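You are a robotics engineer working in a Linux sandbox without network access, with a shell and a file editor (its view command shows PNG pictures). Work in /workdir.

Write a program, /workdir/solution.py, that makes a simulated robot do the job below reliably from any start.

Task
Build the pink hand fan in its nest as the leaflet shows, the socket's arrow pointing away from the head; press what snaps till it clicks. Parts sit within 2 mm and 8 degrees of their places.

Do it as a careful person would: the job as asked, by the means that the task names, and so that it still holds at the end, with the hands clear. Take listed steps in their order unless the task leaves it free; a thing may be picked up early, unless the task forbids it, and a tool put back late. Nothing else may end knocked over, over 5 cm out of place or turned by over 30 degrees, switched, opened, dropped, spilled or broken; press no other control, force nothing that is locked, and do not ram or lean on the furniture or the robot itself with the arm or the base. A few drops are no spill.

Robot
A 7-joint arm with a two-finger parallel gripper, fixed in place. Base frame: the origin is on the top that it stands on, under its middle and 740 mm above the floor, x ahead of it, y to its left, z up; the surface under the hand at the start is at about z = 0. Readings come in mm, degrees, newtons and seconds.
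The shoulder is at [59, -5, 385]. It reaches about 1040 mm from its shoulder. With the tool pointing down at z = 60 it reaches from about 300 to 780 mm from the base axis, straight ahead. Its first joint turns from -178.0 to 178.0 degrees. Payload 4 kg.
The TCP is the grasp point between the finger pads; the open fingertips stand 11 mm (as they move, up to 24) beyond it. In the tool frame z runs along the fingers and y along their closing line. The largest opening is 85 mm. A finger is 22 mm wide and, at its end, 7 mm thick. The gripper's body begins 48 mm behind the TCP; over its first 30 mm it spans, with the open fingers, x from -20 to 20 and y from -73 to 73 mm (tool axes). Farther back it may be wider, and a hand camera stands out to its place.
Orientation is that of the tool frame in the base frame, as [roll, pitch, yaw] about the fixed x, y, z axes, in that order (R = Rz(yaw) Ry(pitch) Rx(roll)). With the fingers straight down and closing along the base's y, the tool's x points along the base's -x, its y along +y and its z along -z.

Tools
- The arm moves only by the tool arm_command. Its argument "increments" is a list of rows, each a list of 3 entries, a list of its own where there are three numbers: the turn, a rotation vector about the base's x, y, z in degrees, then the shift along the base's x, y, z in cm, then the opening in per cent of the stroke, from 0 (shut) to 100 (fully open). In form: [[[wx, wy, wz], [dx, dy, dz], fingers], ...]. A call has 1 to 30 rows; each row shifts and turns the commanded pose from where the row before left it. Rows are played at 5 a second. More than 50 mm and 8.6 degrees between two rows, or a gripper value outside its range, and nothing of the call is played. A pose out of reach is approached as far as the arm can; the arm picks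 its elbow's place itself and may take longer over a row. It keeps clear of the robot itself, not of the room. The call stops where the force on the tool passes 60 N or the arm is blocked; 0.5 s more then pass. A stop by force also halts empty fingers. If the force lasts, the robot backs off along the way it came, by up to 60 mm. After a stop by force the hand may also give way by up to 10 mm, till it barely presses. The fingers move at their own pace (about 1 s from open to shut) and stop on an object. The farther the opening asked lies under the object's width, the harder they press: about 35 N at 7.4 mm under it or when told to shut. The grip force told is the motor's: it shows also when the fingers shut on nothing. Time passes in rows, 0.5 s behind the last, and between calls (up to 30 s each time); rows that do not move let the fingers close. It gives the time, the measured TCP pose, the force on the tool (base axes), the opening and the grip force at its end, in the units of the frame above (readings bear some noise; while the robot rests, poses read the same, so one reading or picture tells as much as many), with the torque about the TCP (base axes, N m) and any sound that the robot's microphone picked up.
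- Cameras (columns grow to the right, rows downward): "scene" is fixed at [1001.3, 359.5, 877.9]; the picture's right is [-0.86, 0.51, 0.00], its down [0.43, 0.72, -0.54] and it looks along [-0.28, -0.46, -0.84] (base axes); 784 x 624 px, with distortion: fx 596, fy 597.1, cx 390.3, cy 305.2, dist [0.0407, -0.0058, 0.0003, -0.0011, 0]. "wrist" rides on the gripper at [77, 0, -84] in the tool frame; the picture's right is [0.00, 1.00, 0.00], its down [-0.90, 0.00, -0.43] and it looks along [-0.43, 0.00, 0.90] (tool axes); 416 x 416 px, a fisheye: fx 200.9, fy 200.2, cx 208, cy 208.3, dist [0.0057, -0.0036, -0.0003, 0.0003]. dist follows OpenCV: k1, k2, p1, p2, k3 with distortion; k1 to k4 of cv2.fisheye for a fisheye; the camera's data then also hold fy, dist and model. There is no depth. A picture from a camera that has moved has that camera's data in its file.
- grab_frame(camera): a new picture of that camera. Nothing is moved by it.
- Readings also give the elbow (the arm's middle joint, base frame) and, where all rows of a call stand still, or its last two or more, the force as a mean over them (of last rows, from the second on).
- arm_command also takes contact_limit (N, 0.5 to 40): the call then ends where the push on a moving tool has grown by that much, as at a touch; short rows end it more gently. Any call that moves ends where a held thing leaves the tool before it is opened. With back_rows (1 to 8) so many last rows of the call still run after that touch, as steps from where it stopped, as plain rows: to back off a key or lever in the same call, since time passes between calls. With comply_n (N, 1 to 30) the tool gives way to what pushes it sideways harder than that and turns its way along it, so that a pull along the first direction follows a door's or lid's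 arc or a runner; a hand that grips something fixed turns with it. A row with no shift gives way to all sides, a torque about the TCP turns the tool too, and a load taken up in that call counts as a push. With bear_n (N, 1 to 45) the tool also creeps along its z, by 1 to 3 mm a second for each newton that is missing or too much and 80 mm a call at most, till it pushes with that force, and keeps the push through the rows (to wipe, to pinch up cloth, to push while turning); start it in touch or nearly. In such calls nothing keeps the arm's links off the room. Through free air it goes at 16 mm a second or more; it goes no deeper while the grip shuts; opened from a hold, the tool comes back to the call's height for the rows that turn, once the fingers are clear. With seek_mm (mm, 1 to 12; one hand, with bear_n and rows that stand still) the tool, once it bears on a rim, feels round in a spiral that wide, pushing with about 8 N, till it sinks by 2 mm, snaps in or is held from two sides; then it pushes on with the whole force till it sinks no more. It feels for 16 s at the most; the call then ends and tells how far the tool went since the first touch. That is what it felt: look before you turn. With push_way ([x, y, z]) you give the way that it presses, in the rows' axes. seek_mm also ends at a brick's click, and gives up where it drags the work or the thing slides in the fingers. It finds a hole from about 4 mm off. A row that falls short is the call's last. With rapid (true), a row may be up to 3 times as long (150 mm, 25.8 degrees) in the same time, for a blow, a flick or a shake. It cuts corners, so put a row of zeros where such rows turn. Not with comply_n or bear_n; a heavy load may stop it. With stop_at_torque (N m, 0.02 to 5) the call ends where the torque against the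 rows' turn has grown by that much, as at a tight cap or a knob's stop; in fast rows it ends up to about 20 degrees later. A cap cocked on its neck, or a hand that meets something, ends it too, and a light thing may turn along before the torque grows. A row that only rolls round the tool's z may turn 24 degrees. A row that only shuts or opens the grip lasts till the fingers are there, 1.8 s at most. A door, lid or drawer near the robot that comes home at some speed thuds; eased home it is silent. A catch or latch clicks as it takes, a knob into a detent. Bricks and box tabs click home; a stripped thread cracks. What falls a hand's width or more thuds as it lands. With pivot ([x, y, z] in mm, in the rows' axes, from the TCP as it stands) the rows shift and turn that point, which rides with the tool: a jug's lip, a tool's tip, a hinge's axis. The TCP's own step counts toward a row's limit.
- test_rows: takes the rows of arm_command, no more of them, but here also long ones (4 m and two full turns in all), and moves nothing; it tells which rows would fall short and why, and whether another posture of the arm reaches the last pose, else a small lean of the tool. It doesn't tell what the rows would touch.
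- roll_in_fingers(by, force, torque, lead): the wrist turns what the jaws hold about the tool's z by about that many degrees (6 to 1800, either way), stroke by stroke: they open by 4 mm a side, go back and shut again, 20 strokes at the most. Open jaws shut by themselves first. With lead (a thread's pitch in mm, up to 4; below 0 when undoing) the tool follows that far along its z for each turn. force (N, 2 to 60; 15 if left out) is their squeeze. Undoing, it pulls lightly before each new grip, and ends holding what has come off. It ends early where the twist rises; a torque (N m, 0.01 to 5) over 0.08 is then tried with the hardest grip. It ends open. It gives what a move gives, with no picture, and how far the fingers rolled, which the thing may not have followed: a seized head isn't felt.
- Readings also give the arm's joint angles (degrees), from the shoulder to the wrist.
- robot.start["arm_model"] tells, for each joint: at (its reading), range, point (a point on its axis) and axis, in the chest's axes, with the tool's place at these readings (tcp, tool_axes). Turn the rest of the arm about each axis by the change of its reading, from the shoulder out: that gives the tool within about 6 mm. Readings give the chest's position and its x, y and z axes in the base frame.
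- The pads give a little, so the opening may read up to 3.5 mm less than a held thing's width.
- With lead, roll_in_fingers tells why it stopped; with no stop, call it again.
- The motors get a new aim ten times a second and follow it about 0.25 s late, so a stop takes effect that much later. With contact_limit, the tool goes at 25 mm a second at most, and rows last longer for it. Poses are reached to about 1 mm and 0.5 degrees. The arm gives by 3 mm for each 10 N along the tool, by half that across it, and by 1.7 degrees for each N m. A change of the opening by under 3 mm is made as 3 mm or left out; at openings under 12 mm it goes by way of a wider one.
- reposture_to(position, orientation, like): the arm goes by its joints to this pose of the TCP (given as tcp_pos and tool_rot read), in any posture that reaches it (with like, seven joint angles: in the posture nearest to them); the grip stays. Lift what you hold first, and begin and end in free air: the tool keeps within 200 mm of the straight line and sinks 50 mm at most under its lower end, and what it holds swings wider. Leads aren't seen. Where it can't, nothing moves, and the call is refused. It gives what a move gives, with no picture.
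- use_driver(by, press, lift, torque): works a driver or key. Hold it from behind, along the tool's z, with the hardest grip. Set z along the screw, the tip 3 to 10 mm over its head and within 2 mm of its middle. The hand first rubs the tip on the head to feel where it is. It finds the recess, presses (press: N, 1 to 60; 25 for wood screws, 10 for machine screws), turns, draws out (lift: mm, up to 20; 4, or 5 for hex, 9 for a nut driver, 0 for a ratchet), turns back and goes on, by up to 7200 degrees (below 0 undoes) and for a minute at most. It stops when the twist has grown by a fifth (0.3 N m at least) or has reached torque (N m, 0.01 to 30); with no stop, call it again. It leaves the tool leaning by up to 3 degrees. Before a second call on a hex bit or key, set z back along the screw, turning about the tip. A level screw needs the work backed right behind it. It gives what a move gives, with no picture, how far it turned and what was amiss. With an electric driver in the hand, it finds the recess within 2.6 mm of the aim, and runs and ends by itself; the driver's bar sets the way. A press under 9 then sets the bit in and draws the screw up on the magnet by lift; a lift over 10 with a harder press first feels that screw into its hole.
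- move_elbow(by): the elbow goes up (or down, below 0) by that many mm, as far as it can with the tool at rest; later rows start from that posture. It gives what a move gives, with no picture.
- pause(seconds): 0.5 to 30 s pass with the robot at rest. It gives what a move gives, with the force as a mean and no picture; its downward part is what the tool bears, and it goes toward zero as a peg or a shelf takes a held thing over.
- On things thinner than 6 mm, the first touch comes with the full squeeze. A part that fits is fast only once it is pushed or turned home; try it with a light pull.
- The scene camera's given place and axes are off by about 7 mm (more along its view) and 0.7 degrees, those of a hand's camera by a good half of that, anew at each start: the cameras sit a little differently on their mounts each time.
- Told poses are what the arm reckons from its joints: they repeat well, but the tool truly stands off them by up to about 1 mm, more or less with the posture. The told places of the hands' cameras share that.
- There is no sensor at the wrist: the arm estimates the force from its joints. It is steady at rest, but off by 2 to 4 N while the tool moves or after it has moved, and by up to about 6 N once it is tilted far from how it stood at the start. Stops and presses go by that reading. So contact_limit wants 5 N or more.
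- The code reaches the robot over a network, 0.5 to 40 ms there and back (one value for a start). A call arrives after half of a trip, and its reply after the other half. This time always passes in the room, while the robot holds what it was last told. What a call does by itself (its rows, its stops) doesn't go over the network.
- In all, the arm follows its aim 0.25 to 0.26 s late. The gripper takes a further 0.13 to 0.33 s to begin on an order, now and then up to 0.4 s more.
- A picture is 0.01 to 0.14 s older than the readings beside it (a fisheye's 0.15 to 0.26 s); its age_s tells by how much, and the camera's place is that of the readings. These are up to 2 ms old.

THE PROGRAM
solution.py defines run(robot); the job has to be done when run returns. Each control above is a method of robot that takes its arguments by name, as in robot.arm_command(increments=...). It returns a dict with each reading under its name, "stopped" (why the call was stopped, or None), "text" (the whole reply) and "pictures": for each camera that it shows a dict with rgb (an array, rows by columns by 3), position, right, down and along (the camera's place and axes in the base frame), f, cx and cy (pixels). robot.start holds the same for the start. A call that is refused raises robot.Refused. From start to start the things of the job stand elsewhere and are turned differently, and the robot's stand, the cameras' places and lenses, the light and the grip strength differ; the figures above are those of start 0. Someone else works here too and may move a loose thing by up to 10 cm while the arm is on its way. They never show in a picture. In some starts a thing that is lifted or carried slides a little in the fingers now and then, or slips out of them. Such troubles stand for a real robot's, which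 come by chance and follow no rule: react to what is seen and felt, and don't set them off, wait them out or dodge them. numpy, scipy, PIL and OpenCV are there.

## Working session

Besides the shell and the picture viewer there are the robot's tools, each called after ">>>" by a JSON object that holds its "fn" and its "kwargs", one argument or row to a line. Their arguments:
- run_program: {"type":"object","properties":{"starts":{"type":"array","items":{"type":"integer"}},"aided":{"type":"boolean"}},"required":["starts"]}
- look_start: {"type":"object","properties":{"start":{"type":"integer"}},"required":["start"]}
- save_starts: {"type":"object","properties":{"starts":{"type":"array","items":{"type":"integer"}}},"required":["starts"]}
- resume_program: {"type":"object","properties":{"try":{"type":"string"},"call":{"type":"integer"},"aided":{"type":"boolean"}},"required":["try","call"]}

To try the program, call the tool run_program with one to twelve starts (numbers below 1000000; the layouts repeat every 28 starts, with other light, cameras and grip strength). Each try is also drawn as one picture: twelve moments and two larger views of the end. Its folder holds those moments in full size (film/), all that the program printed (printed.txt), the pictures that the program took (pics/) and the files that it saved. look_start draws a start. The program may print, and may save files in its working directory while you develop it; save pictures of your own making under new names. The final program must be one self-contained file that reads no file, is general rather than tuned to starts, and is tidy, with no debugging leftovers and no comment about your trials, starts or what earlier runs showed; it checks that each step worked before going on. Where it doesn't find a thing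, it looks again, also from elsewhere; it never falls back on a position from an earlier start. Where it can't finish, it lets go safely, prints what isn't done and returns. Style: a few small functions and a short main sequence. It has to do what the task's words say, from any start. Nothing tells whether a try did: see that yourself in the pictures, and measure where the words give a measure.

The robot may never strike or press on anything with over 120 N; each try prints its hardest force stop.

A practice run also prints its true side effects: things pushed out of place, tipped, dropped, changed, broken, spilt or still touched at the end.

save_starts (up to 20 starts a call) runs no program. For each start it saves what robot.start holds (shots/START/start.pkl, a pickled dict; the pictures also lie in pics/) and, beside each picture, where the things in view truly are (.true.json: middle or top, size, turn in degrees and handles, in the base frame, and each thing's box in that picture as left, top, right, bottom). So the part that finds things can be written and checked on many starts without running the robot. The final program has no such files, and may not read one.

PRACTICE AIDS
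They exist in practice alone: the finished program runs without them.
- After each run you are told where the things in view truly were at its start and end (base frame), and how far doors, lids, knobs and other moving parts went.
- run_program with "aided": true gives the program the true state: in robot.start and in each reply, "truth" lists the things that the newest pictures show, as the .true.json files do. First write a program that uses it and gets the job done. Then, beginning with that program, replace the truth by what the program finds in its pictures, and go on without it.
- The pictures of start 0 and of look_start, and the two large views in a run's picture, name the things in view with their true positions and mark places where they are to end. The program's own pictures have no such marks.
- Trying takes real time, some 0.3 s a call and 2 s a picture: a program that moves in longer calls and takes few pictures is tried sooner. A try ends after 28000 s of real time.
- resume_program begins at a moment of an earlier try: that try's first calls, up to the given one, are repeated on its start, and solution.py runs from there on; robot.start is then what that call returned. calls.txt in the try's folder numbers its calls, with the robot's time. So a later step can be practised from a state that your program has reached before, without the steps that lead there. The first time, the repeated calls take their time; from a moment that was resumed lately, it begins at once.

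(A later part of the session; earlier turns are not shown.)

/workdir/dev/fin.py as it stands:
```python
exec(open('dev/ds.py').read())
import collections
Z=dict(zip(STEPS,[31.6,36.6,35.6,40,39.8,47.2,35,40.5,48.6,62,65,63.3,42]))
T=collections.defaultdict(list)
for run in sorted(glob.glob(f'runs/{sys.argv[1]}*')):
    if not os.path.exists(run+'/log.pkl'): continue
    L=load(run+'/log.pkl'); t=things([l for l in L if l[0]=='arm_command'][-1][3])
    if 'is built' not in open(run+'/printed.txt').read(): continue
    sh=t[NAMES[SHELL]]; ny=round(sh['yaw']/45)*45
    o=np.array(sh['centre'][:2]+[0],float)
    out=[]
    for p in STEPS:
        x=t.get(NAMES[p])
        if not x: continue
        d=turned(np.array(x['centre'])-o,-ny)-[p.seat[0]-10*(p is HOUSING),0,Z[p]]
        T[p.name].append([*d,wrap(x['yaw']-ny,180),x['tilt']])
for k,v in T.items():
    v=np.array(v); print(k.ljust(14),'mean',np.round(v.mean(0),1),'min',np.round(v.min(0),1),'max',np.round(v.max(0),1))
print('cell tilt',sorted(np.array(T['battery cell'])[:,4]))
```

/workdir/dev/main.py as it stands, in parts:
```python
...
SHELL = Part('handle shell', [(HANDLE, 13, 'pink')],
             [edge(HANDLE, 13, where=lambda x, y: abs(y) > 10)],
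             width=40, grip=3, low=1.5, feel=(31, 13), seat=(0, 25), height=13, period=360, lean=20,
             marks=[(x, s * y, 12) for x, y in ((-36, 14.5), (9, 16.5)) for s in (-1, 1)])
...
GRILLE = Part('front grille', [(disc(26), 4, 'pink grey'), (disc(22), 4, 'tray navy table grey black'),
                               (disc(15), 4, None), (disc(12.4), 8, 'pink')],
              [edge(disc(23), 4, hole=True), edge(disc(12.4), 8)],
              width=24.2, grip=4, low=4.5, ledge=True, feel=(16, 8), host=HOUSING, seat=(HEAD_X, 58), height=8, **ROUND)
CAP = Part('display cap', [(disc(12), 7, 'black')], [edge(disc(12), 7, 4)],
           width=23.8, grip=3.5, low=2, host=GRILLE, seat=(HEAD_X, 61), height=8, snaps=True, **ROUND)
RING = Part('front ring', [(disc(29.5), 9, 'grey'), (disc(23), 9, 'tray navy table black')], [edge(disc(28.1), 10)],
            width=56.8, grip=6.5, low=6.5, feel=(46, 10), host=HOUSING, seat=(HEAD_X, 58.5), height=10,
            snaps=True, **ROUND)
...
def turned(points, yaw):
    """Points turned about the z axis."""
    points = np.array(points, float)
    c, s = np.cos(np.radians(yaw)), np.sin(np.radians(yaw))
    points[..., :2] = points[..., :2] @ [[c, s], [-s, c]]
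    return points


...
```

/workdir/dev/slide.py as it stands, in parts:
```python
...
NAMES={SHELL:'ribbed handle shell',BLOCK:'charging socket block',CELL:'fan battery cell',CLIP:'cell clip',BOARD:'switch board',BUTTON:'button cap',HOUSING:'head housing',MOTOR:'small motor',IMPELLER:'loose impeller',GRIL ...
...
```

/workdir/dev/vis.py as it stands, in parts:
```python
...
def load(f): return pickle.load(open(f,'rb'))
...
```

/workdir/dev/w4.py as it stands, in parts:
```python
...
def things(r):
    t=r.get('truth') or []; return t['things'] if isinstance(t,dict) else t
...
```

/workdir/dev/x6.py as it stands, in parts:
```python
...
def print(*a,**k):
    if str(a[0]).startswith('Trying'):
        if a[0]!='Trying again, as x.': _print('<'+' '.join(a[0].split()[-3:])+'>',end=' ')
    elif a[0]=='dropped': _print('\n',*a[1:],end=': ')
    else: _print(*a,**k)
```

>>> {"fn": "run_program", "kwargs": {
  "starts": [112,113,114,115,116,117,118,119,120,121,122,123],
  "aided": false
}}

```text
start 112: the program ran to its end; ended at 525 s after 270 calls; force stops 0; side effects: none; picture: runs/047_start112/film.png
truly, at the start (base frame, mm): ribbed handle shell middle [688.0, -318.0, 11.0], turned 93.0 degrees; charging socket block middle [693.0, -428.0, 14.0], turned 93.0 degrees; fan battery cell middle [514.0, -111.0, 9.0], turned 78.0 degrees; switch board middle [618.0, -276.0, 10.0], turned 93.0 degrees; head housing middle [778.0, 171.0, 31.0], turned 94.0 degrees; small motor middle [787.0, 266.0, 19.0], turned 94.0 degrees; front grille middle [649.0, 149.0, 8.0], turned 94.0 degrees; cell clip middle [621.0, -346.0, 11.0], turned 93.0 degrees; button cap middle [624.0, -416.0, 10.0], turned 93.0 degrees; loose impeller middle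 [723.0, 249.0, 12.0], turned 94.0 degrees; display cap middle [714.0, 156.0, 8.0], turned 94.0 degrees; front ring middle [640.0, 239.0, 9.0], turned 94.0 degrees; handle cover middle [556.0, -349.0, 13.0], turned 93.0 degrees; hand fan leaflet middle [341.0, -136.0, 133.0], turned 90.0 degrees; handle parts tray middle [624.0, -346.0, 7.0], turned 93.0 degrees
truly, at the end (base frame, mm): ribbed handle shell middle [665.0, -113.0, 32.0], turned 90.0 degrees; head housing middle [665.0, -26.0, 35.0], turned 90.0 degrees; front grille middle [666.0, -17.0, 62.0], turned 141.0 degrees; button cap middle [665.0, -79.0, 47.0], turned 90.0 degrees; loose impeller middle [665.0, -17.0, 49.0], turned 89.0 degrees; display cap middle [666.0, -17.0, 65.0], turned 92.0 degrees; front ring middle [665.0, -17.0, 63.0], turned 93.0 degrees; handle cover middle [665.0, -113.0, 42.0], turned 90.0 degrees; handle parts tray middle [624.0, -346.0, 7.0], turned 93.0 degrees; hand fan leaflet middle [341.0, -136.0, 133.0], turned 90.0 degrees; head parts tray middle [711.0, 199.0, 7.0], turned 94.0 degrees
Trying again, as the front grille was lost on its way.
Trying again, as the front grille was not in its place.
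Trying again, as the front grille could not be gripped.
The fan is built.

start 113: the program ran to its end; ended at 396 s after 199 calls; force stops 0; side effects: none; picture: runs/047_start113/film.png
truly, at the start (base frame, mm): ribbed handle shell middle [638.0, -277.0, 11.0], turned 88.0 degrees; charging socket block middle [635.0, -387.0, 14.0], turned 88.0 degrees; fan battery cell middle [457.0, -39.0, 9.0], turned 95.0 degrees; switch board middle [572.0, -230.0, 10.0], turned 88.0 degrees; head housing middle [665.0, 207.0, 31.0], turned 66.0 degrees; small motor middle [717.0, 287.0, 19.0], turned 66.0 degrees; front grille middle [541.0, 248.0, 8.0], turned 66.0 degrees; cell clip middle [570.0, -300.0, 11.0], turned 88.0 degrees; button cap middle [568.0, -370.0, 10.0], turned 88.0 degrees; loose impeller middle [652.0, 302.0, 12.0], turned 66.0 degrees; display cap middle [602.0, 223.0, 8.0], turned 66.0 degrees; front ring middle [575.0, 331.0, 9.0], turned 66.0 degrees; handle cover middle [505.0, -298.0, 13.0], turned 88.0 degrees; hand fan leaflet middle [302.0, -122.0, 133.0], turned 84.0 degrees; handle parts tray middle [573.0, -300.0, 7.0], turned 88.0 degrees; head parts tray middle [619.0, 263.0, 7.0], turned 66.0 degrees
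truly, at the end (base frame, mm): ribbed handle shell middle [615.0, -63.0, 32.0], turned 90.0 degrees; head housing middle [615.0, 24.0, 35.0], turned 90.0 degrees; front grille middle [615.0, 34.0, 62.0], turned 89.0 degrees; button cap middle [615.0, -29.0, 47.0], turned 91.0 degrees; loose impeller middle [615.0, 34.0, 49.0], turned 88.0 degrees; display cap middle [615.0, 34.0, 65.0], turned 90.0 degrees; front ring middle [615.0, 33.0, 63.0], turned 90.0 degrees; handle cover middle [615.0, -63.0, 42.0], turned 90.0 degrees; handle parts tray middle [573.0, -300.0, 7.0], turned 88.0 degrees; hand fan leaflet middle [302.0, -122.0, 133.0], turned 84.0 degrees; head parts tray middle [619.0, 263.0, 7.0], turned 66.0 degrees
The fan is built.

start 114: the program ran to its end; ended at 382 s after 209 calls; force stops 0; side effects: none; picture: runs/047_start114/film.png
truly, at the start (base frame, mm): ribbed handle shell middle [700.0, -272.0, 11.0], turned 89.0 degrees; charging socket block middle [697.0, -382.0, 14.0], turned 89.0 degrees; fan battery cell middle [459.0, -76.0, 9.0], turned 76.0 degrees; switch board middle [633.0, -226.0, 10.0], turned 89.0 degrees; head housing middle [695.0, 241.0, 31.0], turned 102.0 degrees; small motor middle [691.0, 337.0, 19.0], turned 102.0 degrees; front grille middle [570.0, 203.0, 8.0], turned 102.0 degrees; cell clip middle [631.0, -296.0, 11.0], turned 89.0 degrees; button cap middle [630.0, -366.0, 10.0], turned 89.0 degrees; loose impeller middle [629.0, 311.0, 12.0], turned 102.0 degrees; display cap middle [633.0, 218.0, 8.0], turned 102.0 degrees; front ring middle [549.0, 290.0, 9.0], turned 102.0 degrees; handle cover middle [566.0, -294.0, 13.0], turned 89.0 degrees; hand fan leaflet middle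 [304.0, -78.0, 133.0], turned 85.0 degrees; head parts tray middle [625.0, 260.0, 7.0], turned 102.0 degrees; handle parts tray middle [634.0, -296.0, 7.0], turned 89.0 degrees
truly, at the end (base frame, mm): ribbed handle shell middle [615.0, -63.0, 32.0], turned 90.0 degrees; head housing middle [615.0, 24.0, 35.0], turned 90.0 degrees; front grille middle [615.0, 33.0, 62.0], turned 89.0 degrees; button cap middle [615.0, -29.0, 47.0], turned 90.0 degrees; loose impeller middle [615.0, 34.0, 49.0], turned 90.0 degrees; display cap middle [615.0, 33.0, 65.0], turned 89.0 degrees; front ring middle [615.0, 34.0, 63.0], turned 90.0 degrees; handle cover middle [615.0, -63.0, 42.0], turned 90.0 degrees; handle parts tray middle [634.0, -296.0, 7.0], turned 89.0 degrees; hand fan leaflet middle [304.0, -78.0, 133.0], turned 85.0 degrees; head parts tray middle [625.0, 260.0, 7.0], turned 102.0 degrees
The fan is built.

start 115: the program ran to its end; ended at 434 s after 222 calls; force stops 0; side effects: none; picture: runs/047_start115/film.png
truly, at the start (base frame, mm): ribbed handle shell middle [733.0, -323.0, 11.0], turned 86.0 degrees; charging socket block middle [726.0, -433.0, 14.0], turned 86.0 degrees; fan battery cell middle [569.0, -42.0, 9.0], turned 110.0 degrees; switch board middle [669.0, -273.0, 10.0], turned 86.0 degrees; head housing middle [713.0, 172.0, 31.0], turned 116.0 degrees; small motor middle [685.0, 263.0, 19.0], turned 116.0 degrees; front grille middle [602.0, 103.0, 8.0], turned 116.0 degrees; cell clip middle [664.0, -343.0, 11.0], turned 86.0 degrees; button cap middle [659.0, -413.0, 10.0], turned 86.0 degrees; loose impeller middle [632.0, 223.0, 12.0], turned 116.0 degrees; display cap middle [659.0, 134.0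, 8.0], turned 116.0 degrees; front ring middle [560.0, 183.0, 9.0], turned 116.0 degrees; handle cover middle [599.0, -339.0, 13.0], turned 86.0 degrees; hand fan leaflet middle [421.0, -213.0, 133.0], turned 89.0 degrees; handle parts tray middle [667.0, -343.0, 7.0], turned 86.0 degrees
truly, at the end (base frame, mm): ribbed handle shell middle [715.0, -113.0, 32.0], turned 90.0 degrees; head housing middle [715.0, -27.0, 35.0], turned 89.0 degrees; front grille middle [716.0, -17.0, 62.0], turned 89.0 degrees; button cap middle [715.0, -79.0, 47.0], turned 90.0 degrees; loose impeller middle [715.0, -17.0, 49.0], turned 89.0 degrees; display cap middle [716.0, -17.0, 65.0], turned 89.0 degrees; front ring middle [715.0, -17.0, 63.0], turned 88.0 degrees; handle cover middle [715.0, -113.0, 42.0], turned 90.0 degrees; handle parts tray middle [667.0, -343.0, 7.0], turned 86.0 degrees; hand fan leaflet middle [421.0, -213.0, 133.0], turned 89.0 degrees; head parts tray middle [641.0, 172.0, 7.0], turned 116.0 degrees
The fan is built.

start 116: the program ran to its end; ended at 456 s after 236 calls; force stops 0; side effects: none; picture: runs/047_start116/film.png
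truly, at the start (base frame, mm): ribbed handle shell middle [703.0, -137.0, 11.0], turned -173.0 degrees; charging socket block middle [812.0, -123.0, 14.0], turned -173.0 degrees; fan battery cell middle [463.0, -392.0, 9.0], turned 160.0 degrees; switch board middle [667.0, -210.0, 10.0], turned -173.0 degrees; head housing middle [228.0, -192.0, 31.0], turned -156.0 degrees; small motor middle [135.0, -216.0, 19.0], turned -156.0 degrees; front grille middle [291.0, -306.0, 8.0], turned -156.0 degrees; cell clip middle [736.0, -201.0, 11.0], turned -173.0 degrees; button cap middle [806.0, -193.0, 10.0], turned -173.0 degrees; loose impeller middle [173.0, -271.0, 12.0], turned -156.0 degrees; display cap middle [263.0, -247.0, 8.0], turned -156.0 degrees; front ring middle [210.0, -345.0, 9.0], turned -156.0 degrees; handle cover middle [744.0, -266.0, 13.0], turned -173.0 degrees
truly, at the end (base frame, mm): ribbed handle shell middle [513.0, -235.0, 32.0], turned 180.0 degrees; head housing middle [426.0, -235.0, 35.0], turned -180.0 degrees; front grille middle [417.0, -235.0, 62.0], turned -179.0 degrees; button cap middle [479.0, -235.0, 47.0], turned 180.0 degrees; loose impeller middle [417.0, -235.0, 49.0], turned -180.0 degrees; display cap middle [417.0, -235.0, 65.0], turned -179.0 degrees; front ring middle [417.0, -235.0, 63.0], turned -179.0 degrees; handle cover middle [513.0, -235.0, 42.0], turned -180.0 degrees; handle parts tray middle [736.0, -199.0, 7.0], turned -173.0 degrees; hand fan leaflet middle [451.0, -531.0, 133.0], turned 179.0 degrees; head parts tray middle [224.0, -265.0, 7.0], turned -156.0 degrees
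The fan is built.

start 117: the program ran to its end; ended at 523 s after 259 calls; force stops 0; side effects: none; picture: runs/047_start117/film.png
truly, at the start (base frame, mm): ribbed handle shell middle [682.0, -316.0, 11.0], turned 89.0 degrees; charging socket block middle [681.0, -426.0, 14.0], turned 89.0 degrees; fan battery cell middle [505.0, -94.0, 9.0], turned 87.0 degrees; switch board middle [615.0, -271.0, 10.0], turned 89.0 degrees; head housing middle [672.0, 157.0, 31.0], turned 89.0 degrees; small motor middle [688.0, 251.0, 19.0], turned 89.0 degrees; front grille middle [541.0, 147.0, 8.0], turned 89.0 degrees; cell clip middle [614.0, -341.0, 11.0], turned 89.0 degrees; button cap middle [614.0, -411.0, 10.0], turned 89.0 degrees; loose impeller middle [623.0, 239.0, 12.0], turned 89.0 degrees; display cap middle [606.0, 148.0, 8.0], turned 89.0 degrees; front ring middle [540.0, 237.0, 9.0], turned 89.0 degrees; handle cover middle [549.0, -340.0, 13.0], turned 89.0 degrees; hand fan leaflet middle [366.0, -81.0, 133.0], turned 91.0 degrees; handle parts tray middle [617.0, -341.0, 7.0], turned 89.0 degrees
truly, at the end (base frame, mm): ribbed handle shell middle [665.0, -113.0, 32.0], turned 90.0 degrees; head housing middle [665.0, -27.0, 35.0], turned 90.0 degrees; front grille middle [665.0, -18.0, 62.0], turned 92.0 degrees; button cap middle [664.0, -79.0, 47.0], turned 90.0 degrees; loose impeller middle [665.0, -18.0, 49.0], turned 91.0 degrees; display cap middle [665.0, -18.0, 65.0], turned 91.0 degrees; front ring middle [665.0, -18.0, 63.0], turned 91.0 degrees; handle cover middle [665.0, -113.0, 42.0], turned 90.0 degrees; handle parts tray middle [617.0, -341.0, 7.0], turned 89.0 degrees; hand fan leaflet middle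 [366.0, -81.0, 133.0], turned 91.0 degrees; head parts tray middle [607.0, 191.0, 7.0], turned 89.0 degrees
Trying again, as the handle shell could not be gripped.
Trying again, as the handle shell could not be gripped.
Trying again, as the handle shell could not be gripped.
Trying again, as the handle shell could not be gripped.
Trying again, as the handle cover stuck above its seat.
The fan is built.

start 118: the program ran to its end; ended at 395 s after 210 calls; force stops 0; side effects: none; picture: runs/047_start118/film.png
truly, at the start (base frame, mm): ribbed handle shell middle [680.0, -223.0, 11.0], turned 90.0 degrees; charging socket block middle [680.0, -333.0, 14.0], turned 90.0 degrees; fan battery cell middle [562.0, -43.0, 12.0], turned 90.0 degrees; switch board middle [612.0, -178.0, 10.0], turned 90.0 degrees; head housing middle [724.0, 277.0, 31.0], turned 112.0 degrees; small motor middle [703.0, 370.0, 19.0], turned 112.0 degrees; front grille middle [608.0, 217.0, 8.0], turned 112.0 degrees; cell clip middle [612.0, -248.0, 11.0], turned 90.0 degrees; button cap middle [612.0, -318.0, 10.0], turned 90.0 degrees; loose impeller middle [647.0, 334.0, 12.0], turned 112.0 degrees; display cap middle [667.0, 243.0, 8.0], turned 112.0 degrees; front ring middle [572.0, 300.0, 9.0], turned 112.0 degrees; handle cover middle [547.0, -248.0, 13.0], turned 90.0 degrees; hand fan leaflet middle [344.0, -73.0, 133.0], turned 87.0 degrees; handle parts tray middle [615.0, -248.0, 7.0], turned 90.0 degrees
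truly, at the end (base frame, mm): ribbed handle shell middle [665.0, -13.0, 32.0], turned 90.0 degrees; head housing middle [665.0, 74.0, 35.0], turned 89.0 degrees; front grille middle [666.0, 83.0, 62.0], turned 90.0 degrees; button cap middle [665.0, 21.0, 47.0], turned 90.0 degrees; loose impeller middle [665.0, 83.0, 49.0], turned 89.0 degrees; display cap middle [666.0, 83.0, 65.0], turned 90.0 degrees; front ring middle [665.0, 83.0, 63.0], turned 90.0 degrees; handle cover middle [665.0, -13.0, 42.0], turned 90.0 degrees; handle parts tray middle [615.0, -248.0, 7.0], turned 90.0 degrees; hand fan leaflet middle [344.0, -73.0, 133.0], turned 87.0 degrees; head parts tray middle [651.0, 283.0, 7.0], turned 112.0 degrees
The fan is built.

start 119: the program ran to its end; ended at 411 s after 215 calls; force stops 0; side effects: none; picture: runs/047_start119/film.png
truly, at the start (base frame, mm): ribbed handle shell middle [684.0, -225.0, 11.0], turned 87.0 degrees; charging socket block middle [678.0, -335.0, 14.0], turned 87.0 degrees; fan battery cell middle [530.0, 88.0, 9.0], turned 58.0 degrees; switch board middle [618.0, -177.0, 10.0], turned 87.0 degrees; head housing middle [651.0, 249.0, 31.0], turned 85.0 degrees; small motor middle [675.0, 342.0, 19.0], turned 85.0 degrees; front grille middle [520.0, 249.0, 8.0], turned 85.0 degrees; cell clip middle [615.0, -247.0, 11.0], turned 87.0 degrees; button cap middle [611.0, -316.0, 10.0], turned 87.0 degrees; loose impeller middle [609.0, 335.0, 12.0], turned 85.0 degrees; display cap middle [585.0, 244.0, 8.0], turned 85.0 degrees; front ring middle [526.0, 338.0, 9.0], turned 85.0 degrees; handle cover middle [550.0, -243.0, 13.0], turned 87.0 degrees; hand fan leaflet middle [355.0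, -91.0, 133.0], turned 96.0 degrees; handle parts tray middle [618.0, -247.0, 7.0], turned 87.0 degrees
truly, at the end (base frame, mm): ribbed handle shell middle [665.0, -13.0, 32.0], turned 90.0 degrees; head housing middle [665.0, 74.0, 35.0], turned 89.0 degrees; front grille middle [665.0, 83.0, 62.0], turned 89.0 degrees; button cap middle [664.0, 21.0, 47.0], turned 90.0 degrees; loose impeller middle [665.0, 84.0, 49.0], turned 89.0 degrees; display cap middle [665.0, 83.0, 65.0], turned 88.0 degrees; front ring middle [665.0, 84.0, 63.0], turned 89.0 degrees; handle cover middle [665.0, -13.0, 42.0], turned 90.0 degrees; handle parts tray middle [618.0, -247.0, 7.0], turned 87.0 degrees; hand fan leaflet middle [355.0, -91.0, 133.0], turned 96.0 degrees; head parts tray middle [589.0, 287.0, 7.0], turned 85.0 degrees
Trying again, as the cell clip could not be gripped.
The fan is built.

start 120: the program ran to its end; ended at 435 s after 224 calls; force stops 0; side effects: none; picture: runs/047_start120/film.png
truly, at the start (base frame, mm): ribbed handle shell middle [682.0, -317.0, 11.0], turned 89.0 degrees; charging socket block middle [680.0, -427.0, 14.0], turned 89.0 degrees; fan battery cell middle [533.0, -40.0, 9.0], turned 78.0 degrees; switch board middle [614.0, -271.0, 10.0], turned 89.0 degrees; head housing middle [747.0, 159.0, 31.0], turned 96.0 degrees; small motor middle [752.0, 255.0, 19.0], turned 96.0 degrees; front grille middle [619.0, 133.0, 8.0], turned 96.0 degrees; cell clip middle [613.0, -341.0, 11.0], turned 89.0 degrees; button cap middle [612.0, -411.0, 10.0], turned 89.0 degrees; loose impeller middle [689.0, 235.0, 12.0], turned 96.0 degrees; display cap middle [683.0, 142.0, 8.0], turned 96.0 degrees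; front ring middle [607.0, 222.0, 9.0], turned 96.0 degrees; handle cover middle [548.0, -340.0, 13.0], turned 89.0 degrees; boxed wrist strap middle [334.0, 246.0, 14.0], turned 90.0 degrees; head parts tray middle [679.0, 185.0, 7.0], turned 96.0 degrees; hand fan leaflet middle [375.0, -55.0, 133.0], turned 88.0 degrees
truly, at the end (base frame, mm): ribbed handle shell middle [666.0, -113.0, 32.0], turned 90.0 degrees; head housing middle [665.0, -27.0, 35.0], turned 90.0 degrees; front grille middle [665.0, -18.0, 62.0], turned 90.0 degrees; button cap middle [666.0, -79.0, 47.0], turned 91.0 degrees; loose impeller middle [665.0, -17.0, 49.0], turned 89.0 degrees; display cap middle [666.0, -18.0, 66.0], turned 89.0 degrees; front ring middle [665.0, -17.0, 63.0], turned 90.0 degrees; handle cover middle [666.0, -113.0, 42.0], turned 90.0 degrees; handle parts tray middle [616.0, -341.0, 7.0], turned 89.0 degrees; hand fan leaflet middle [375.0, -55.0, 133.0], turned 88.0 degrees; head parts tray middle [679.0, 185.0, 7.0], turned 96.0 degrees
The fan is built.

start 121: the program ran to its end; ended at 413 s after 222 calls; force stops 0; side effects: none; picture: runs/047_start121/film.png
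truly, at the start (base frame, mm): ribbed handle shell middle [653.0, 274.0, 11.0], turned 136.0 degrees; charging socket block middle [732.0, 198.0, 14.0], turned 136.0 degrees; fan battery cell middle [334.0, 320.0, 9.0], turned 122.0 degrees; switch board middle [573.0, 256.0, 10.0], turned 136.0 degrees; head housing middle [405.0, 642.0, 31.0], turned 122.0 degrees; small motor middle [368.0, 730.0, 19.0], turned 122.0 degrees; front grille middle [302.0, 562.0, 8.0], turned 122.0 degrees; cell clip middle [624.0, 208.0, 11.0], turned 136.0 degrees; button cap middle [674.0, 160.0, 10.0], turned 136.0 degrees; loose impeller middle [319.0, 684.0, 12.0], turned 122.0 degrees; display cap middle [356.0, 598.0, 8.0], turned 122.0 degrees; front ring middle [251.0, 636.0, 9.0], turned 122.0 degrees; handle cover middle [579.0, 161.0, 13.0], turned 136.0 degrees; boxed wrist strap middle [-8.0, 410.0, 14.0], turned 135.0 degrees; head parts tray middle [333.0, 635.0, 7.0], turned 122.0 degrees; boxed wrist strap middle [-43.0, 447.0, 14.0], turned 134.0 degrees
truly, at the end (base frame, mm): ribbed handle shell middle [480.0, 390.0, 32.0], turned 135.0 degrees; head housing middle [418.0, 452.0, 35.0], turned 135.0 degrees; front grille middle [412.0, 459.0, 62.0], turned 135.0 degrees; button cap middle [456.0, 415.0, 47.0], turned 134.0 degrees; loose impeller middle [411.0, 459.0, 49.0], turned 134.0 degrees; display cap middle [412.0, 459.0, 65.0], turned 135.0 degrees; front ring middle [411.0, 459.0, 63.0], turned 135.0 degrees; handle cover middle [480.0, 390.0, 42.0], turned 135.0 degrees; handle parts tray middle [626.0, 210.0, 7.0], turned 136.0 degrees; hand fan leaflet middle [213.0, 193.0, 133.0], turned 132.0 degrees; head parts tray middle [333.0,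 635.0, 7.0], turned 122.0 degrees
The fan is built.

start 122: the program ran to its end; ended at 411 s after 218 calls; force stops 0; side effects: none; picture: runs/047_start122/film.png
truly, at the start (base frame, mm): ribbed handle shell middle [633.0, -228.0, 11.0], turned 89.0 degrees; charging socket block middle [630.0, -338.0, 14.0], turned 89.0 degrees; fan battery cell middle [465.0, -28.0, 9.0], turned 83.0 degrees; switch board middle [566.0, -182.0, 10.0], turned 89.0 degrees; head housing middle [684.0, 220.0, 31.0], turned 76.0 degrees; small motor middle [721.0, 308.0, 19.0], turned 76.0 degrees; front grille middle [555.0, 239.0, 8.0], turned 76.0 degrees; cell clip middle [564.0, -252.0, 11.0], turned 89.0 degrees; button cap middle [563.0, -322.0, 10.0], turned 89.0 degrees; loose impeller middle [655.0, 311.0, 12.0], turned 76.0 degrees; display cap middle [618.0, 225.0, 8.0], turned 76.0 degrees; front ring middle [574.0, 327.0, 9.0], turned 76.0 degrees; handle cover middle [499.0, -250.0, 13.0], turned 89.0 degrees; hand fan leaflet middle [304.0, 24.0, 133.0], turned 84.0 degrees; head parts tray middle [629.0, 267.0, 7.0], turned 76.0 degrees; handle parts tray middle [567.0, -252.0, 7.0], turned 89.0 degrees
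truly, at the end (base frame, mm): ribbed handle shell middle [615.0, -13.0, 32.0], turned 90.0 degrees; head housing middle [615.0, 73.0, 35.0], turned 89.0 degrees; front grille middle [616.0, 82.0, 62.0], turned 90.0 degrees; button cap middle [616.0, 21.0, 47.0], turned 90.0 degrees; loose impeller middle [615.0, 83.0, 49.0], turned 90.0 degrees; display cap middle [617.0, 82.0, 66.0], turned 90.0 degrees; front ring middle [615.0, 83.0, 63.0], turned 90.0 degrees; handle cover middle [615.0, -13.0, 42.0], turned 90.0 degrees; handle parts tray middle [567.0, -252.0, 7.0], turned 89.0 degrees; hand fan leaflet middle [304.0, 24.0, 133.0], turned 84.0 degrees; head parts tray middle [629.0, 267.0, 7.0], turned 76.0 degrees
The fan is built.

start 123: the program ran to its end; ended at 426 s after 221 calls; force stops 0; side effects: none; picture: runs/047_start123/film.png
truly, at the start (base frame, mm): ribbed handle shell middle [718.0, -268.0, 11.0], turned 90.0 degrees; charging socket block middle [719.0, -378.0, 14.0], turned 90.0 degrees; fan battery cell middle [559.0, 22.0, 9.0], turned 114.0 degrees; switch board middle [650.0, -224.0, 10.0], turned 90.0 degrees; head housing middle [765.0, 208.0, 31.0], turned 112.0 degrees; small motor middle [743.0, 302.0, 19.0], turned 112.0 degrees; front grille middle [649.0, 148.0, 8.0], turned 112.0 degrees; cell clip middle [651.0, -294.0, 11.0], turned 90.0 degrees; button cap middle [651.0, -364.0, 10.0], turned 90.0 degrees; loose impeller middle [687.0, 265.0, 12.0], turned 112.0 degrees; display cap middle [708.0, 174.0, 8.0], turned 112.0 degrees; front ring middle [612.0, 230.0, 9.0], turned 112.0 degrees; handle cover middle [586.0, -294.0, 13.0], turned 90.0 degrees; hand fan leaflet middle [407.0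, 41.0, 133.0], turned 88.0 degrees; handle parts tray middle [654.0, -294.0, 7.0], turned 90.0 degrees
truly, at the end (base frame, mm): ribbed handle shell middle [715.0, -63.0, 32.0], turned 90.0 degrees; head housing middle [715.0, 24.0, 35.0], turned 89.0 degrees; front grille middle [716.0, 32.0, 62.0], turned 89.0 degrees; button cap middle [715.0, -29.0, 47.0], turned 90.0 degrees; loose impeller middle [715.0, 34.0, 49.0], turned 88.0 degrees; display cap middle [716.0, 32.0, 65.0], turned 89.0 degrees; front ring middle [715.0, 33.0, 63.0], turned 89.0 degrees; handle cover middle [715.0, -63.0, 42.0], turned 90.0 degrees; handle parts tray middle [654.0, -294.0, 7.0], turned 90.0 degrees; hand fan leaflet middle [407.0, 41.0, 133.0], turned 88.0 degrees; head parts tray middle [692.0, 214.0, 7.0], turned 112.0 degrees
The fan is built.
```

```bash
cd /workdir; python3 dev/fin.py 043; python3 dev/fin.py 040 | tail -8; sed -n 1,60p runs/047_start117/calls.txt | cut -c1-200
```

```text
handle shell   mean [0.  0.  0.4 0.  0. ] min [0.  0.  0.4 0.  0. ] max [0.  0.  0.4 0.  0. ]
socket block   mean [-0.5 -0.1  0.4 -0.1  0. ] min [-0.7 -1.   0.4 -1.   0. ] max [0.3 1.  0.4 0.  0. ]
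battery cell   mean [-0.5 -0.1  0.4  0.  17.7] min [-0.6 -1.   0.4  0.  10. ] max [-0.5  1.   0.4  0.  79. ]
cell clip      mean [-0.1  0.   0.  -0.1  0. ] min [-0.4 -0.7  0.  -1.   0. ] max [0.6 1.  0.  0.  0. ]
switch board   mean [-0.  -0.1  0.2  0.   0. ] min [-0.2 -1.   0.2 -1.   0. ] max [0.8 1.  0.2 1.  0. ]
button cap     mean [-0.  -0.1 -0.2  0.1  0. ] min [-0.2 -1.  -0.2 -1.   0. ] max [ 0.8  1.  -0.2  1.   0. ]
head housing   mean [ 0.4  0.   0.  -0.2  0. ] min [-0.5  0.   0.  -1.   0. ] max [1.2 0.  0.  1.  0. ]
motor          mean [-0.   0.   0.5 -0.9  0. ] min [-0.5 -0.7  0.5 -6.   0. ] max [0.5 1.  0.5 2.  0. ]
impeller       mean [ 0.2  0.   0.4 -0.8  0. ] min [-0.5 -0.7  0.4 -3.   0. ] max [0.5 1.  0.4 1.  0. ]
front grille   mean [-0.4 -0.4  0.  -0.3  0. ] min [-1.5 -1.4  0.  -3.   0. ] max [0.5 1.  0.  1.  0. ]
display cap    mean [-0.4 -0.5  0.2 -2.4  0. ] min [ -1.5  -2.    0.  -21.    0. ] max [0.5 1.  1.  1.  0. ]
front ring     mean [-0.1  0.1 -0.3 -0.6  0. ] min [-0.5  0.  -0.3 -3.   0. ] max [ 0.5  1.  -0.3  2.   0. ]
handle cover   mean [0.4 0.  0.  0.  0. ] min [0.4 0.  0.  0.  0. ] max [0.4 0.  0.  0.  0. ]
cell tilt [np.float64(10.0), np.float64(11.0), np.float64(11.0), np.float64(11.0), np.float64(11.0), np.float64(11.0), np.float64(11.0), np.float64(11.0), np.float64(11.0), np.float64(79.0)]
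head housing   mean [ 0.1  0.3  0.  -0.1  0. ] min [-0.5  0.   0.  -1.   0. ] max [0.5 1.  0.  1.  0. ]
motor          mean [-0.4  0.2  0.5  0.3  0. ] min [-0.5 -0.   0.5 -3.   0. ] max [ 0.5  1.   0.5 11.   0. ]
impeller       mean [-0.2  0.2  0.4 -0.8  0. ] min [-0.5 -0.   0.4 -2.   0. ] max [0.5 1.  0.4 1.  0. ]
front grille   mean [-0.8 -0.3  0.  -0.5  0. ] min [-1.5 -1.   0.  -1.   0. ] max [-0.5  1.   0.   0.   0. ]
display cap    mean [-0.8 -0.3  0.  -0.3  0. ] min [-1.5 -1.   0.  -2.   0. ] max [-0.5  1.   0.   1.   0. ]
front ring     mean [-0.4  0.3 -0.3 -0.3  0. ] min [-0.5  0.  -0.3 -1.   0. ] max [ 0.5  1.  -0.3  1.   0. ]
handle cover   mean [ 0.3 -0.   0.   0.   0. ] min [-0.6 -0.   0.   0.   0. ] max [0.4 0.  0.  0.  0. ]
cell tilt [np.float64(11.0), np.float64(11.0), np.float64(11.0), np.float64(11.0), np.float64(11.0), np.float64(11.0), np.float64(11.0), np.float64(12.0), np.float64(34.0), np.float64(34.0)]
1 1.5 s arm_command
2 4.2 s arm_command
3 16.7 s reposture_to
4 19.5 s arm_command
5 19.5 s grab_frame
6 22.2 s arm_command
7 22.2 s grab_frame
8 25.5 s arm_command
9 25.6 s grab_frame
10 30.1 s arm_command
11 30.1 s grab_frame
12 32.8 s arm_command
13 32.9 s grab_frame
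14 36.2 s arm_command
15 36.2 s grab_frame
16 39.1 s arm_command
17 39.2 s grab_frame
18 41.7 s arm_command
19 41.8 s grab_frame
20 51.5 s arm_command
21 51.6 s grab_frame
22 54.2 s arm_command
23 55.8 s arm_command
24 56.9 s arm_command
25 59.0 s arm_command
26 59.1 s grab_frame
27 60.9 s arm_command
28 61.0 s grab_frame
29 63.2 s arm_command
30 64.5 s arm_command
31 65.6 s arm_command
32 67.8 s arm_command
33 67.8 s grab_frame
34 70.3 s arm_command
35 71.6 s arm_command
36 72.8 s arm_command
37 74.9 s arm_command
38 74.9 s grab_frame
39 77.8 s arm_command
40 79.2 s arm_command
41 80.3 s arm_command
42 82.4 s arm_command
43 82.5 s grab_frame
44 86.4 s arm_command
45 86.4 s grab_frame
46 92.8 s arm_command
47 99.7 s arm_command
48 100.8 s arm_command
49 102.8 s arm_command
50 104.2 s arm_command
51 107.7 s arm_command
52 110.8 s arm_command
53 112.3 s arm_command
54 113.5 s arm_command
55 115.8 s arm_command
56 115.8 s grab_frame
57 123.2 s arm_command
58 124.5 s arm_command
59 126.1 s arm_command
60 127.4 s arm_command
```

View /workdir/runs/047_start117/film.png

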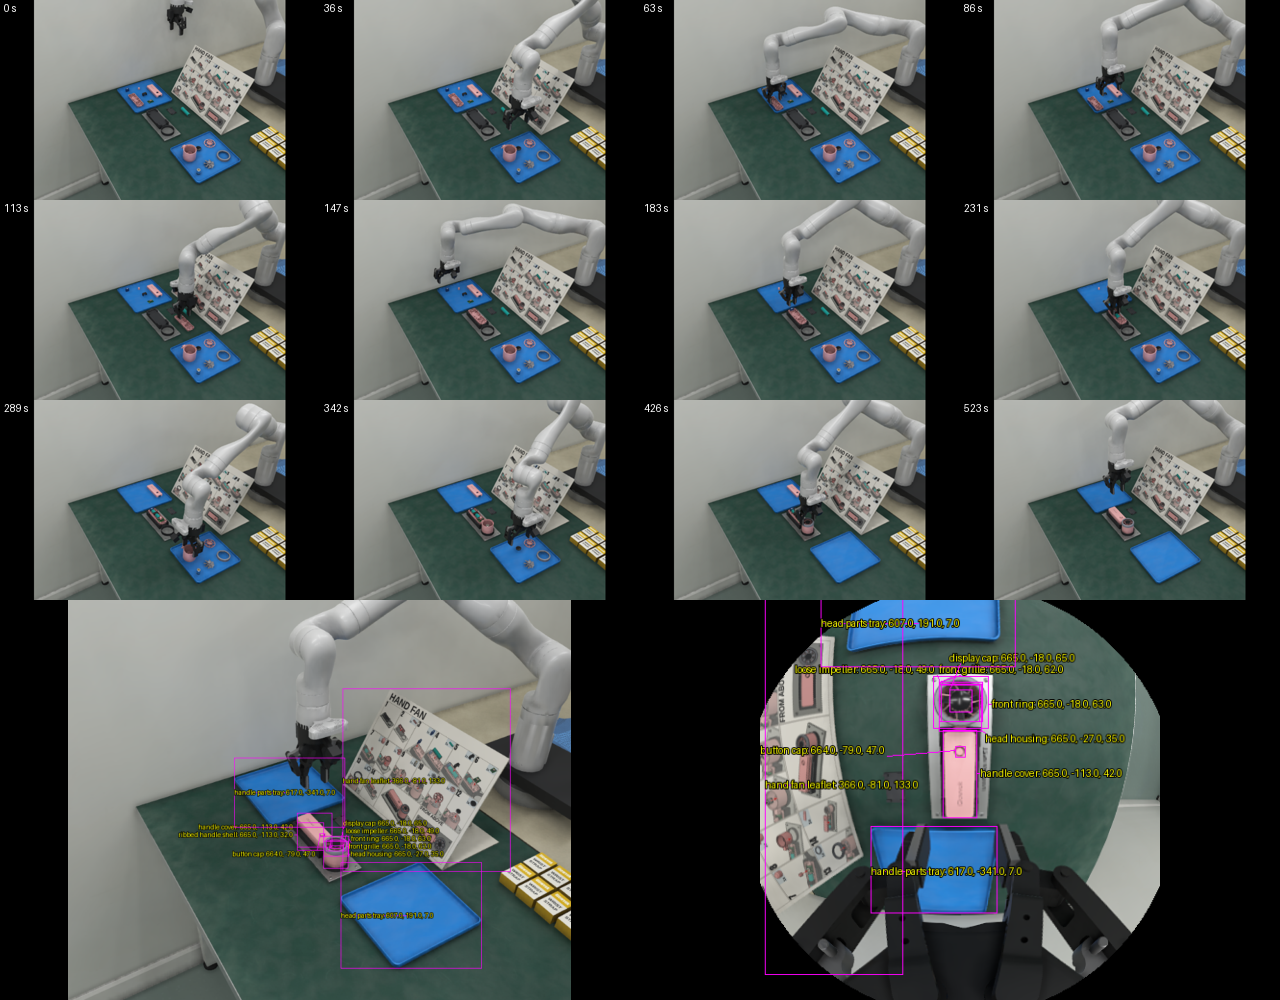

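```bash
cd /workdir; cat dev/main.py dev/dbg.py > solution.py
```

```text
(no output)
```

>>> {"fn": "run_program", "kwargs": {
  "starts": [117,112,122],
  "aided": true
}}

```text
start 117: the program ran to its end; ended at 415 s after 222 calls; force stops 0; side effects: none; picture: runs/048_start117/film.png
truly, at the start (base frame, mm): ribbed handle shell middle [682.0, -316.0, 11.0], turned 89.0 degrees; charging socket block middle [681.0, -426.0, 14.0], turned 89.0 degrees; fan battery cell middle [505.0, -94.0, 9.0], turned 87.0 degrees; switch board middle [615.0, -271.0, 10.0], turned 89.0 degrees; head housing middle [672.0, 157.0, 31.0], turned 89.0 degrees; small motor middle [688.0, 251.0, 19.0], turned 89.0 degrees; front grille middle [541.0, 147.0, 8.0], turned 89.0 degrees; cell clip middle [614.0, -341.0, 11.0], turned 89.0 degrees; button cap middle [614.0, -411.0, 10.0], turned 89.0 degrees; loose impeller middle [623.0, 239.0, 12.0], turned 89.0 degrees; display cap middle [606.0, 148.0, 8.0], turned 89.0 degrees; front ring middle [540.0, 237.0, 9.0], turned 89.0 degrees; handle cover middle [549.0, -340.0, 13.0], turned 89.0 degrees; hand fan leaflet middle [366.0, -81.0, 133.0], turned 91.0 degrees; handle parts tray middle [617.0, -341.0, 7.0], turned 89.0 degrees
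truly, at the end (base frame, mm): ribbed handle shell middle [665.0, -113.0, 32.0], turned 90.0 degrees; head housing middle [665.0, -27.0, 35.0], turned 89.0 degrees; front grille middle [664.0, -18.0, 62.0], turned 89.0 degrees; button cap middle [666.0, -79.0, 47.0], turned 90.0 degrees; loose impeller middle [665.0, -18.0, 49.0], turned 90.0 degrees; display cap middle [664.0, -18.0, 65.0], turned 89.0 degrees; front ring middle [665.0, -18.0, 63.0], turned 89.0 degrees; handle cover middle [665.0, -113.0, 42.0], turned 90.0 degrees; handle parts tray middle [617.0, -341.0, 7.0], turned 89.0 degrees; hand fan leaflet middle [366.0, -81.0, 133.0], turned 91.0 degrees; head parts tray middle [607.0, 191.0, 7.0], turned 89.0 degrees
Trying again, as the handle shell could not be gripped.
Trying again, as the handle shell could not be gripped.
The fan is built.

start 112: the program ran to its end; ended at 435 s after 223 calls; force stops 0; side effects: none; picture: runs/048_start112/film.png
truly, at the start (base frame, mm): ribbed handle shell middle [688.0, -318.0, 11.0], turned 93.0 degrees; charging socket block middle [693.0, -428.0, 14.0], turned 93.0 degrees; fan battery cell middle [514.0, -111.0, 9.0], turned 78.0 degrees; switch board middle [618.0, -276.0, 10.0], turned 93.0 degrees; head housing middle [778.0, 171.0, 31.0], turned 94.0 degrees; small motor middle [787.0, 266.0, 19.0], turned 94.0 degrees; front grille middle [649.0, 149.0, 8.0], turned 94.0 degrees; cell clip middle [621.0, -346.0, 11.0], turned 93.0 degrees; button cap middle [624.0, -416.0, 10.0], turned 93.0 degrees; loose impeller middle [723.0, 249.0, 12.0], turned 94.0 degrees; display cap middle [714.0, 156.0, 8.0], turned 94.0 degrees; front ring middle [640.0, 239.0,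 9.0], turned 94.0 degrees; handle cover middle [556.0, -349.0, 13.0], turned 93.0 degrees; hand fan leaflet middle [341.0, -136.0, 133.0], turned 90.0 degrees; handle parts tray middle [624.0, -346.0, 7.0], turned 93.0 degrees
truly, at the end (base frame, mm): ribbed handle shell middle [665.0, -113.0, 32.0], turned 90.0 degrees; head housing middle [665.0, -27.0, 35.0], turned 90.0 degrees; front grille middle [665.0, -18.0, 62.0], turned 89.0 degrees; button cap middle [666.0, -79.0, 47.0], turned 89.0 degrees; loose impeller middle [665.0, -17.0, 49.0], turned 89.0 degrees; display cap middle [665.0, -18.0, 65.0], turned 89.0 degrees; front ring middle [665.0, -17.0, 63.0], turned 90.0 degrees; handle cover middle [665.0, -113.0, 42.0], turned 90.0 degrees; handle parts tray middle [624.0, -346.0, 7.0], turned 93.0 degrees; hand fan leaflet middle [341.0, -136.0, 133.0], turned 90.0 degrees; head parts tray middle [711.0, 199.0, 7.0], turned 94.0 degrees
The fan is built.

start 122: the program ran to its end; ended at 393 s after 210 calls; force stops 0; side effects: none; picture: runs/048_start122/film.png
truly, at the start (base frame, mm): ribbed handle shell middle [633.0, -228.0, 11.0], turned 89.0 degrees; charging socket block middle [630.0, -338.0, 14.0], turned 89.0 degrees; fan battery cell middle [465.0, -28.0, 9.0], turned 83.0 degrees; switch board middle [566.0, -182.0, 10.0], turned 89.0 degrees; head housing middle [684.0, 220.0, 31.0], turned 76.0 degrees; small motor middle [721.0, 308.0, 19.0], turned 76.0 degrees; front grille middle [555.0, 239.0, 8.0], turned 76.0 degrees; cell clip middle [564.0, -252.0, 11.0], turned 89.0 degrees; button cap middle [563.0, -322.0, 10.0], turned 89.0 degrees; loose impeller middle [655.0, 311.0, 12.0],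 turned 76.0 degrees; display cap middle [618.0, 225.0, 8.0], turned 76.0 degrees; front ring middle [574.0, 327.0, 9.0], turned 76.0 degrees; handle cover middle [499.0, -250.0, 13.0], turned 89.0 degrees; hand fan leaflet middle [304.0, 24.0, 133.0], turned 84.0 degrees; head parts tray middle [629.0, 267.0, 7.0], turned 76.0 degrees; handle parts tray middle [567.0, -252.0, 7.0], turned 89.0 degrees
truly, at the end (base frame, mm): ribbed handle shell middle [615.0, -13.0, 32.0], turned 90.0 degrees; head housing middle [615.0, 74.0, 35.0], turned 90.0 degrees; front grille middle [615.0, 84.0, 62.0], turned 90.0 degrees; button cap middle [614.0, 21.0, 47.0], turned 91.0 degrees; loose impeller middle [615.0, 84.0, 49.0], turned 89.0 degrees; display cap middle [615.0, 84.0, 65.0], turned 90.0 degrees; front ring middle [615.0, 84.0, 63.0], turned 90.0 degrees; handle cover middle [615.0, -13.0, 42.0], turned 90.0 degrees; handle parts tray middle [567.0, -252.0, 7.0], turned 89.0 degrees; hand fan leaflet middle [304.0, 24.0, 133.0], turned 84.0 degrees; head parts tray middle [629.0, 267.0, 7.0], turned 76.0 degrees
The fan is built.
```

```bash
cd /workdir; head -30 runs/048_start117/log.txt; python3 dev/summ.py 048; grep -h 'grasp handle shell' runs/04[03]*/log.txt runs/03[56]*/log.txt | awk '{print $8}' | sort | uniq -c | tr '\n' ' '
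```

```text
   0 nest [614.0 198.0 630.0 -320.0] 0.59 [682.0 -91.00 0.00 90.00]
  13 calibrated [665.5 -113.9 0.00 90.22] [-0.15 0.43 -0.24 -2.02 -0.09 0.52] 0.98
  19 candidate handle shell 0.92 [682.5 -316.5 4.00 89.64]
  19 candidate handle shell 0.49 [548.3 -355.7 4.00 -90.40]
  19 candidate handle shell 0.47 [683.2 -293.7 4.00 -90.35]
  21 fit handle shell 0.95 [682.9 -316.8 4.00 89.64]
  23 odd grasp handle shell [4.25 0.01 5.97] 53.20
  26 fit handle shell 0.94 [696.4 -343.6 4.00 90.05]
  28 fit handle shell 0.96 [696.3 -343.9 4.00 89.98]
  30 odd grasp handle shell [1.26 -0.19 3.68] 52.00
  33 fit handle shell 0.97 [696.3 -343.7 4.00 89.98]
  36 grasp handle shell [-0.05 -0.08 1.48] 40.00 [0.50 0.60 2.00]
  38 carried handle shell None 40.00
  39 touch handle shell [0.38 -0.15 0.00]
  44 pressed handle shell 0.32
  47 check handle shell [0.17 -0.28 0.00 0.11] 1.00
  47 candidate socket block 0.86 [681.9 -426.7 4.00 89.77]
  49 fit socket block 0.86 [681.9 -426.9 4.00 90.11]
  51 free place [34.33 87.87 0.00] 40.00 30.57
  54 grasp socket block [-0.19 0.25 0.00] 20.00 [-0.40 1.70 0.10]
  56 carried socket block None 20.00
  61 fit socket block 0.77 [577.2 -78.79 0.00 90.54]
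  64 grasp socket block [-0.37 0.19 -0.21] 20.00 [0.90 1.40 0.60]
  66 carried socket block None 20.00
  67 touch socket block [-0.30 -0.16 0.30]
  72 pressed socket block 0.08
  73 candidate battery cell 0.73 [503.8 -96.43 0.00 87.76]
  75 fit battery cell 0.91 [504.7 -94.67 0.00 87.69]
  78 grasp battery cell [0.13 0.07 -0.35] 18.00 [-0.10 1.50 0.20]
  80 carried battery cell None 18.00
== runs/048_start112 grasps 15 cpu 27 The fan is built.
   119 touch head housing [-0.71 -0.23 7.60]
   120 STOP stopped in row 3: it sank and bears again, or is held from two sides; the commanded pose is now the measured one
   120 odd sought head housing [-1.01 0.27 0.00]
== runs/048_start117 grasps 16 cpu 28 Trying again, as the handle shell could not be gripped.
Trying again, 
   23 odd grasp handle shell [4.25 0.01 5.97] 53.20
   30 odd grasp handle shell [1.26 -0.19 3.68] 52.00
   207 pressed front ring 1.21
== runs/048_start122 grasps 14 cpu 27 The fan is built.

      7 39.90      26 40.00       9 40.10       6 40.20 
```

```bash
cd /workdir; cat > dev/t3.py <<'E'
exec(open('dev/ds.py').read())
rows=[]
for pat in ('035','036','040','043','048'):
  for run in sorted(glob.glob(f'runs/{pat}*')):
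    L=load(run+'/log.pkl'); N=[l[2] for l in L if l[0]=='note']
    c=lambda k,n:[x[2] for x in N if x[0]==k and x[1]==n]
    h,g=c('check','head housing'),c('check','front grille')
    if not g or 'is built' not in open(run+'/printed.txt').read(): continue
    t=things([l for l in L if l[0]=='arm_command'][-1][3]); sh=t[NAMES[SHELL]]; ny=round(sh['yaw']/45)*45
    d=lambda p,x:turned(np.array(t[NAMES[p]]['centre'])-sh['centre'],-ny)[:2]-[x,0]
    rows.append([*h[-1][:2],*g[-1][:2],*c('touch','front grille')[-1][:2],*c('touch','display cap')[-1][:2],*d(RING,96.5),*d(GRILLE,96.5),*d(CAP,96.5)])
R=np.array(rows); np.set_printoptions(linewidth=200,suppress=True,precision=2)
print('housing chk, grille chk, touch grille, touch cap, true ring, grille, cap'); print(len(R)); print(R.mean(0)); print(R.std(0)); print(R.min(0)); print(R.max(0))
print(np.sort(np.linalg.norm(R[:,2:4],axis=1)).round(1)); print(np.sort(np.linalg.norm(R[:,12:14],axis=1)).round(1))
E
python3 dev/t3.py; ls dev
```

```text
housing chk, grille chk, touch grille, touch cap, true ring, grille, cap
45
[-0.15 -0.54 -0.06 -0.4   0.01 -0.22  0.04 -0.36 -0.36  0.2  -0.64 -0.27 -0.64 -0.29]
[0.41 0.23 0.43 0.55 0.32 0.5  0.28 0.39 0.54 0.5  0.72 0.81 0.72 0.84]
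[-0.88 -1.05 -0.89 -1.45 -0.78 -1.31 -0.48 -1.31 -1.5  -1.   -2.5  -2.   -2.5  -2.  ]
[ 0.79 -0.1   1.57  1.45  0.68  0.79  0.69  0.56  0.5   1.    0.5   2.    0.5   2.  ]
[0.  0.2 0.2 0.2 0.2 0.2 0.3 0.4 0.4 0.4 0.5 0.5 0.5 0.5 0.5 0.6 0.6 0.6 0.6 0.6 0.6 0.6 0.6 0.6 0.6 0.6 0.7 0.7 0.7 0.8 0.8 0.9 0.9 0.9 0.9 1.  1.  1.1 1.1 1.2 1.3 1.3 1.4 1.5 1.9]
[0.5 0.5 0.5 0.5 0.5 0.5 0.5 0.5 0.5 0.5 0.5 0.5 0.5 0.5 0.5 0.5 0.5 1.1 1.1 1.1 1.1 1.1 1.1 1.1 1.1 1.1 1.1 1.1 1.3 1.5 1.5 1.5 1.5 1.5 1.8 1.8 1.8 1.8 1.8 1.8 2.1 2.1 2.5 2.5 2.5]
base.py
c1.py
c10.py
c11.py
c12.py
c13.py
c2.py
c3.py
c4.py
c5.py
c6.py
c7.py
c8.py
c9.py
dbg.py
ds.py
e1.py
e10.py
e11.py
e12.py
e13.py
e14.py
e15.py
e16.py
e17.py
e2.py
e3.py
e4.py
e5.py
e6.py
e7.py
e8.py
e9.py
ed.py
exp.py
fin.py
final.py
fit.py
gal.py
held.py
hid.py
leaf.py
leaf2.py
main.py
main_v6.py
main_v7a.py
main_v7b.py
main_v7c.py
mont.py
o.png
off.py
pd.py
percept.py
scan.py
sheet.py
slide.py
strip.py
summ.py
t1.py
t10.py
t11.py
t12.py
t13.py
t14.py
t2.py
t3.py
t4.py
t5.py
t6.py
t7.py
t8.py
t9.py
tr.py
u1.py
u2.py
u3.py
u4.py
u5.py
u6.py
u7.py
u8.py
vis.py
w1.py
w2.py
w3.py
w4.py
w5.py
w6.py
w7.py
w8.py
x1.py
x2.py
x3.py
x4.py
x5.py
x6.py
x7.py
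x8.py
x9.py
y1.py
y2.py
y3.py
y4.py
y5.py
y6.py
y7.py
y8.py
y9.py
```

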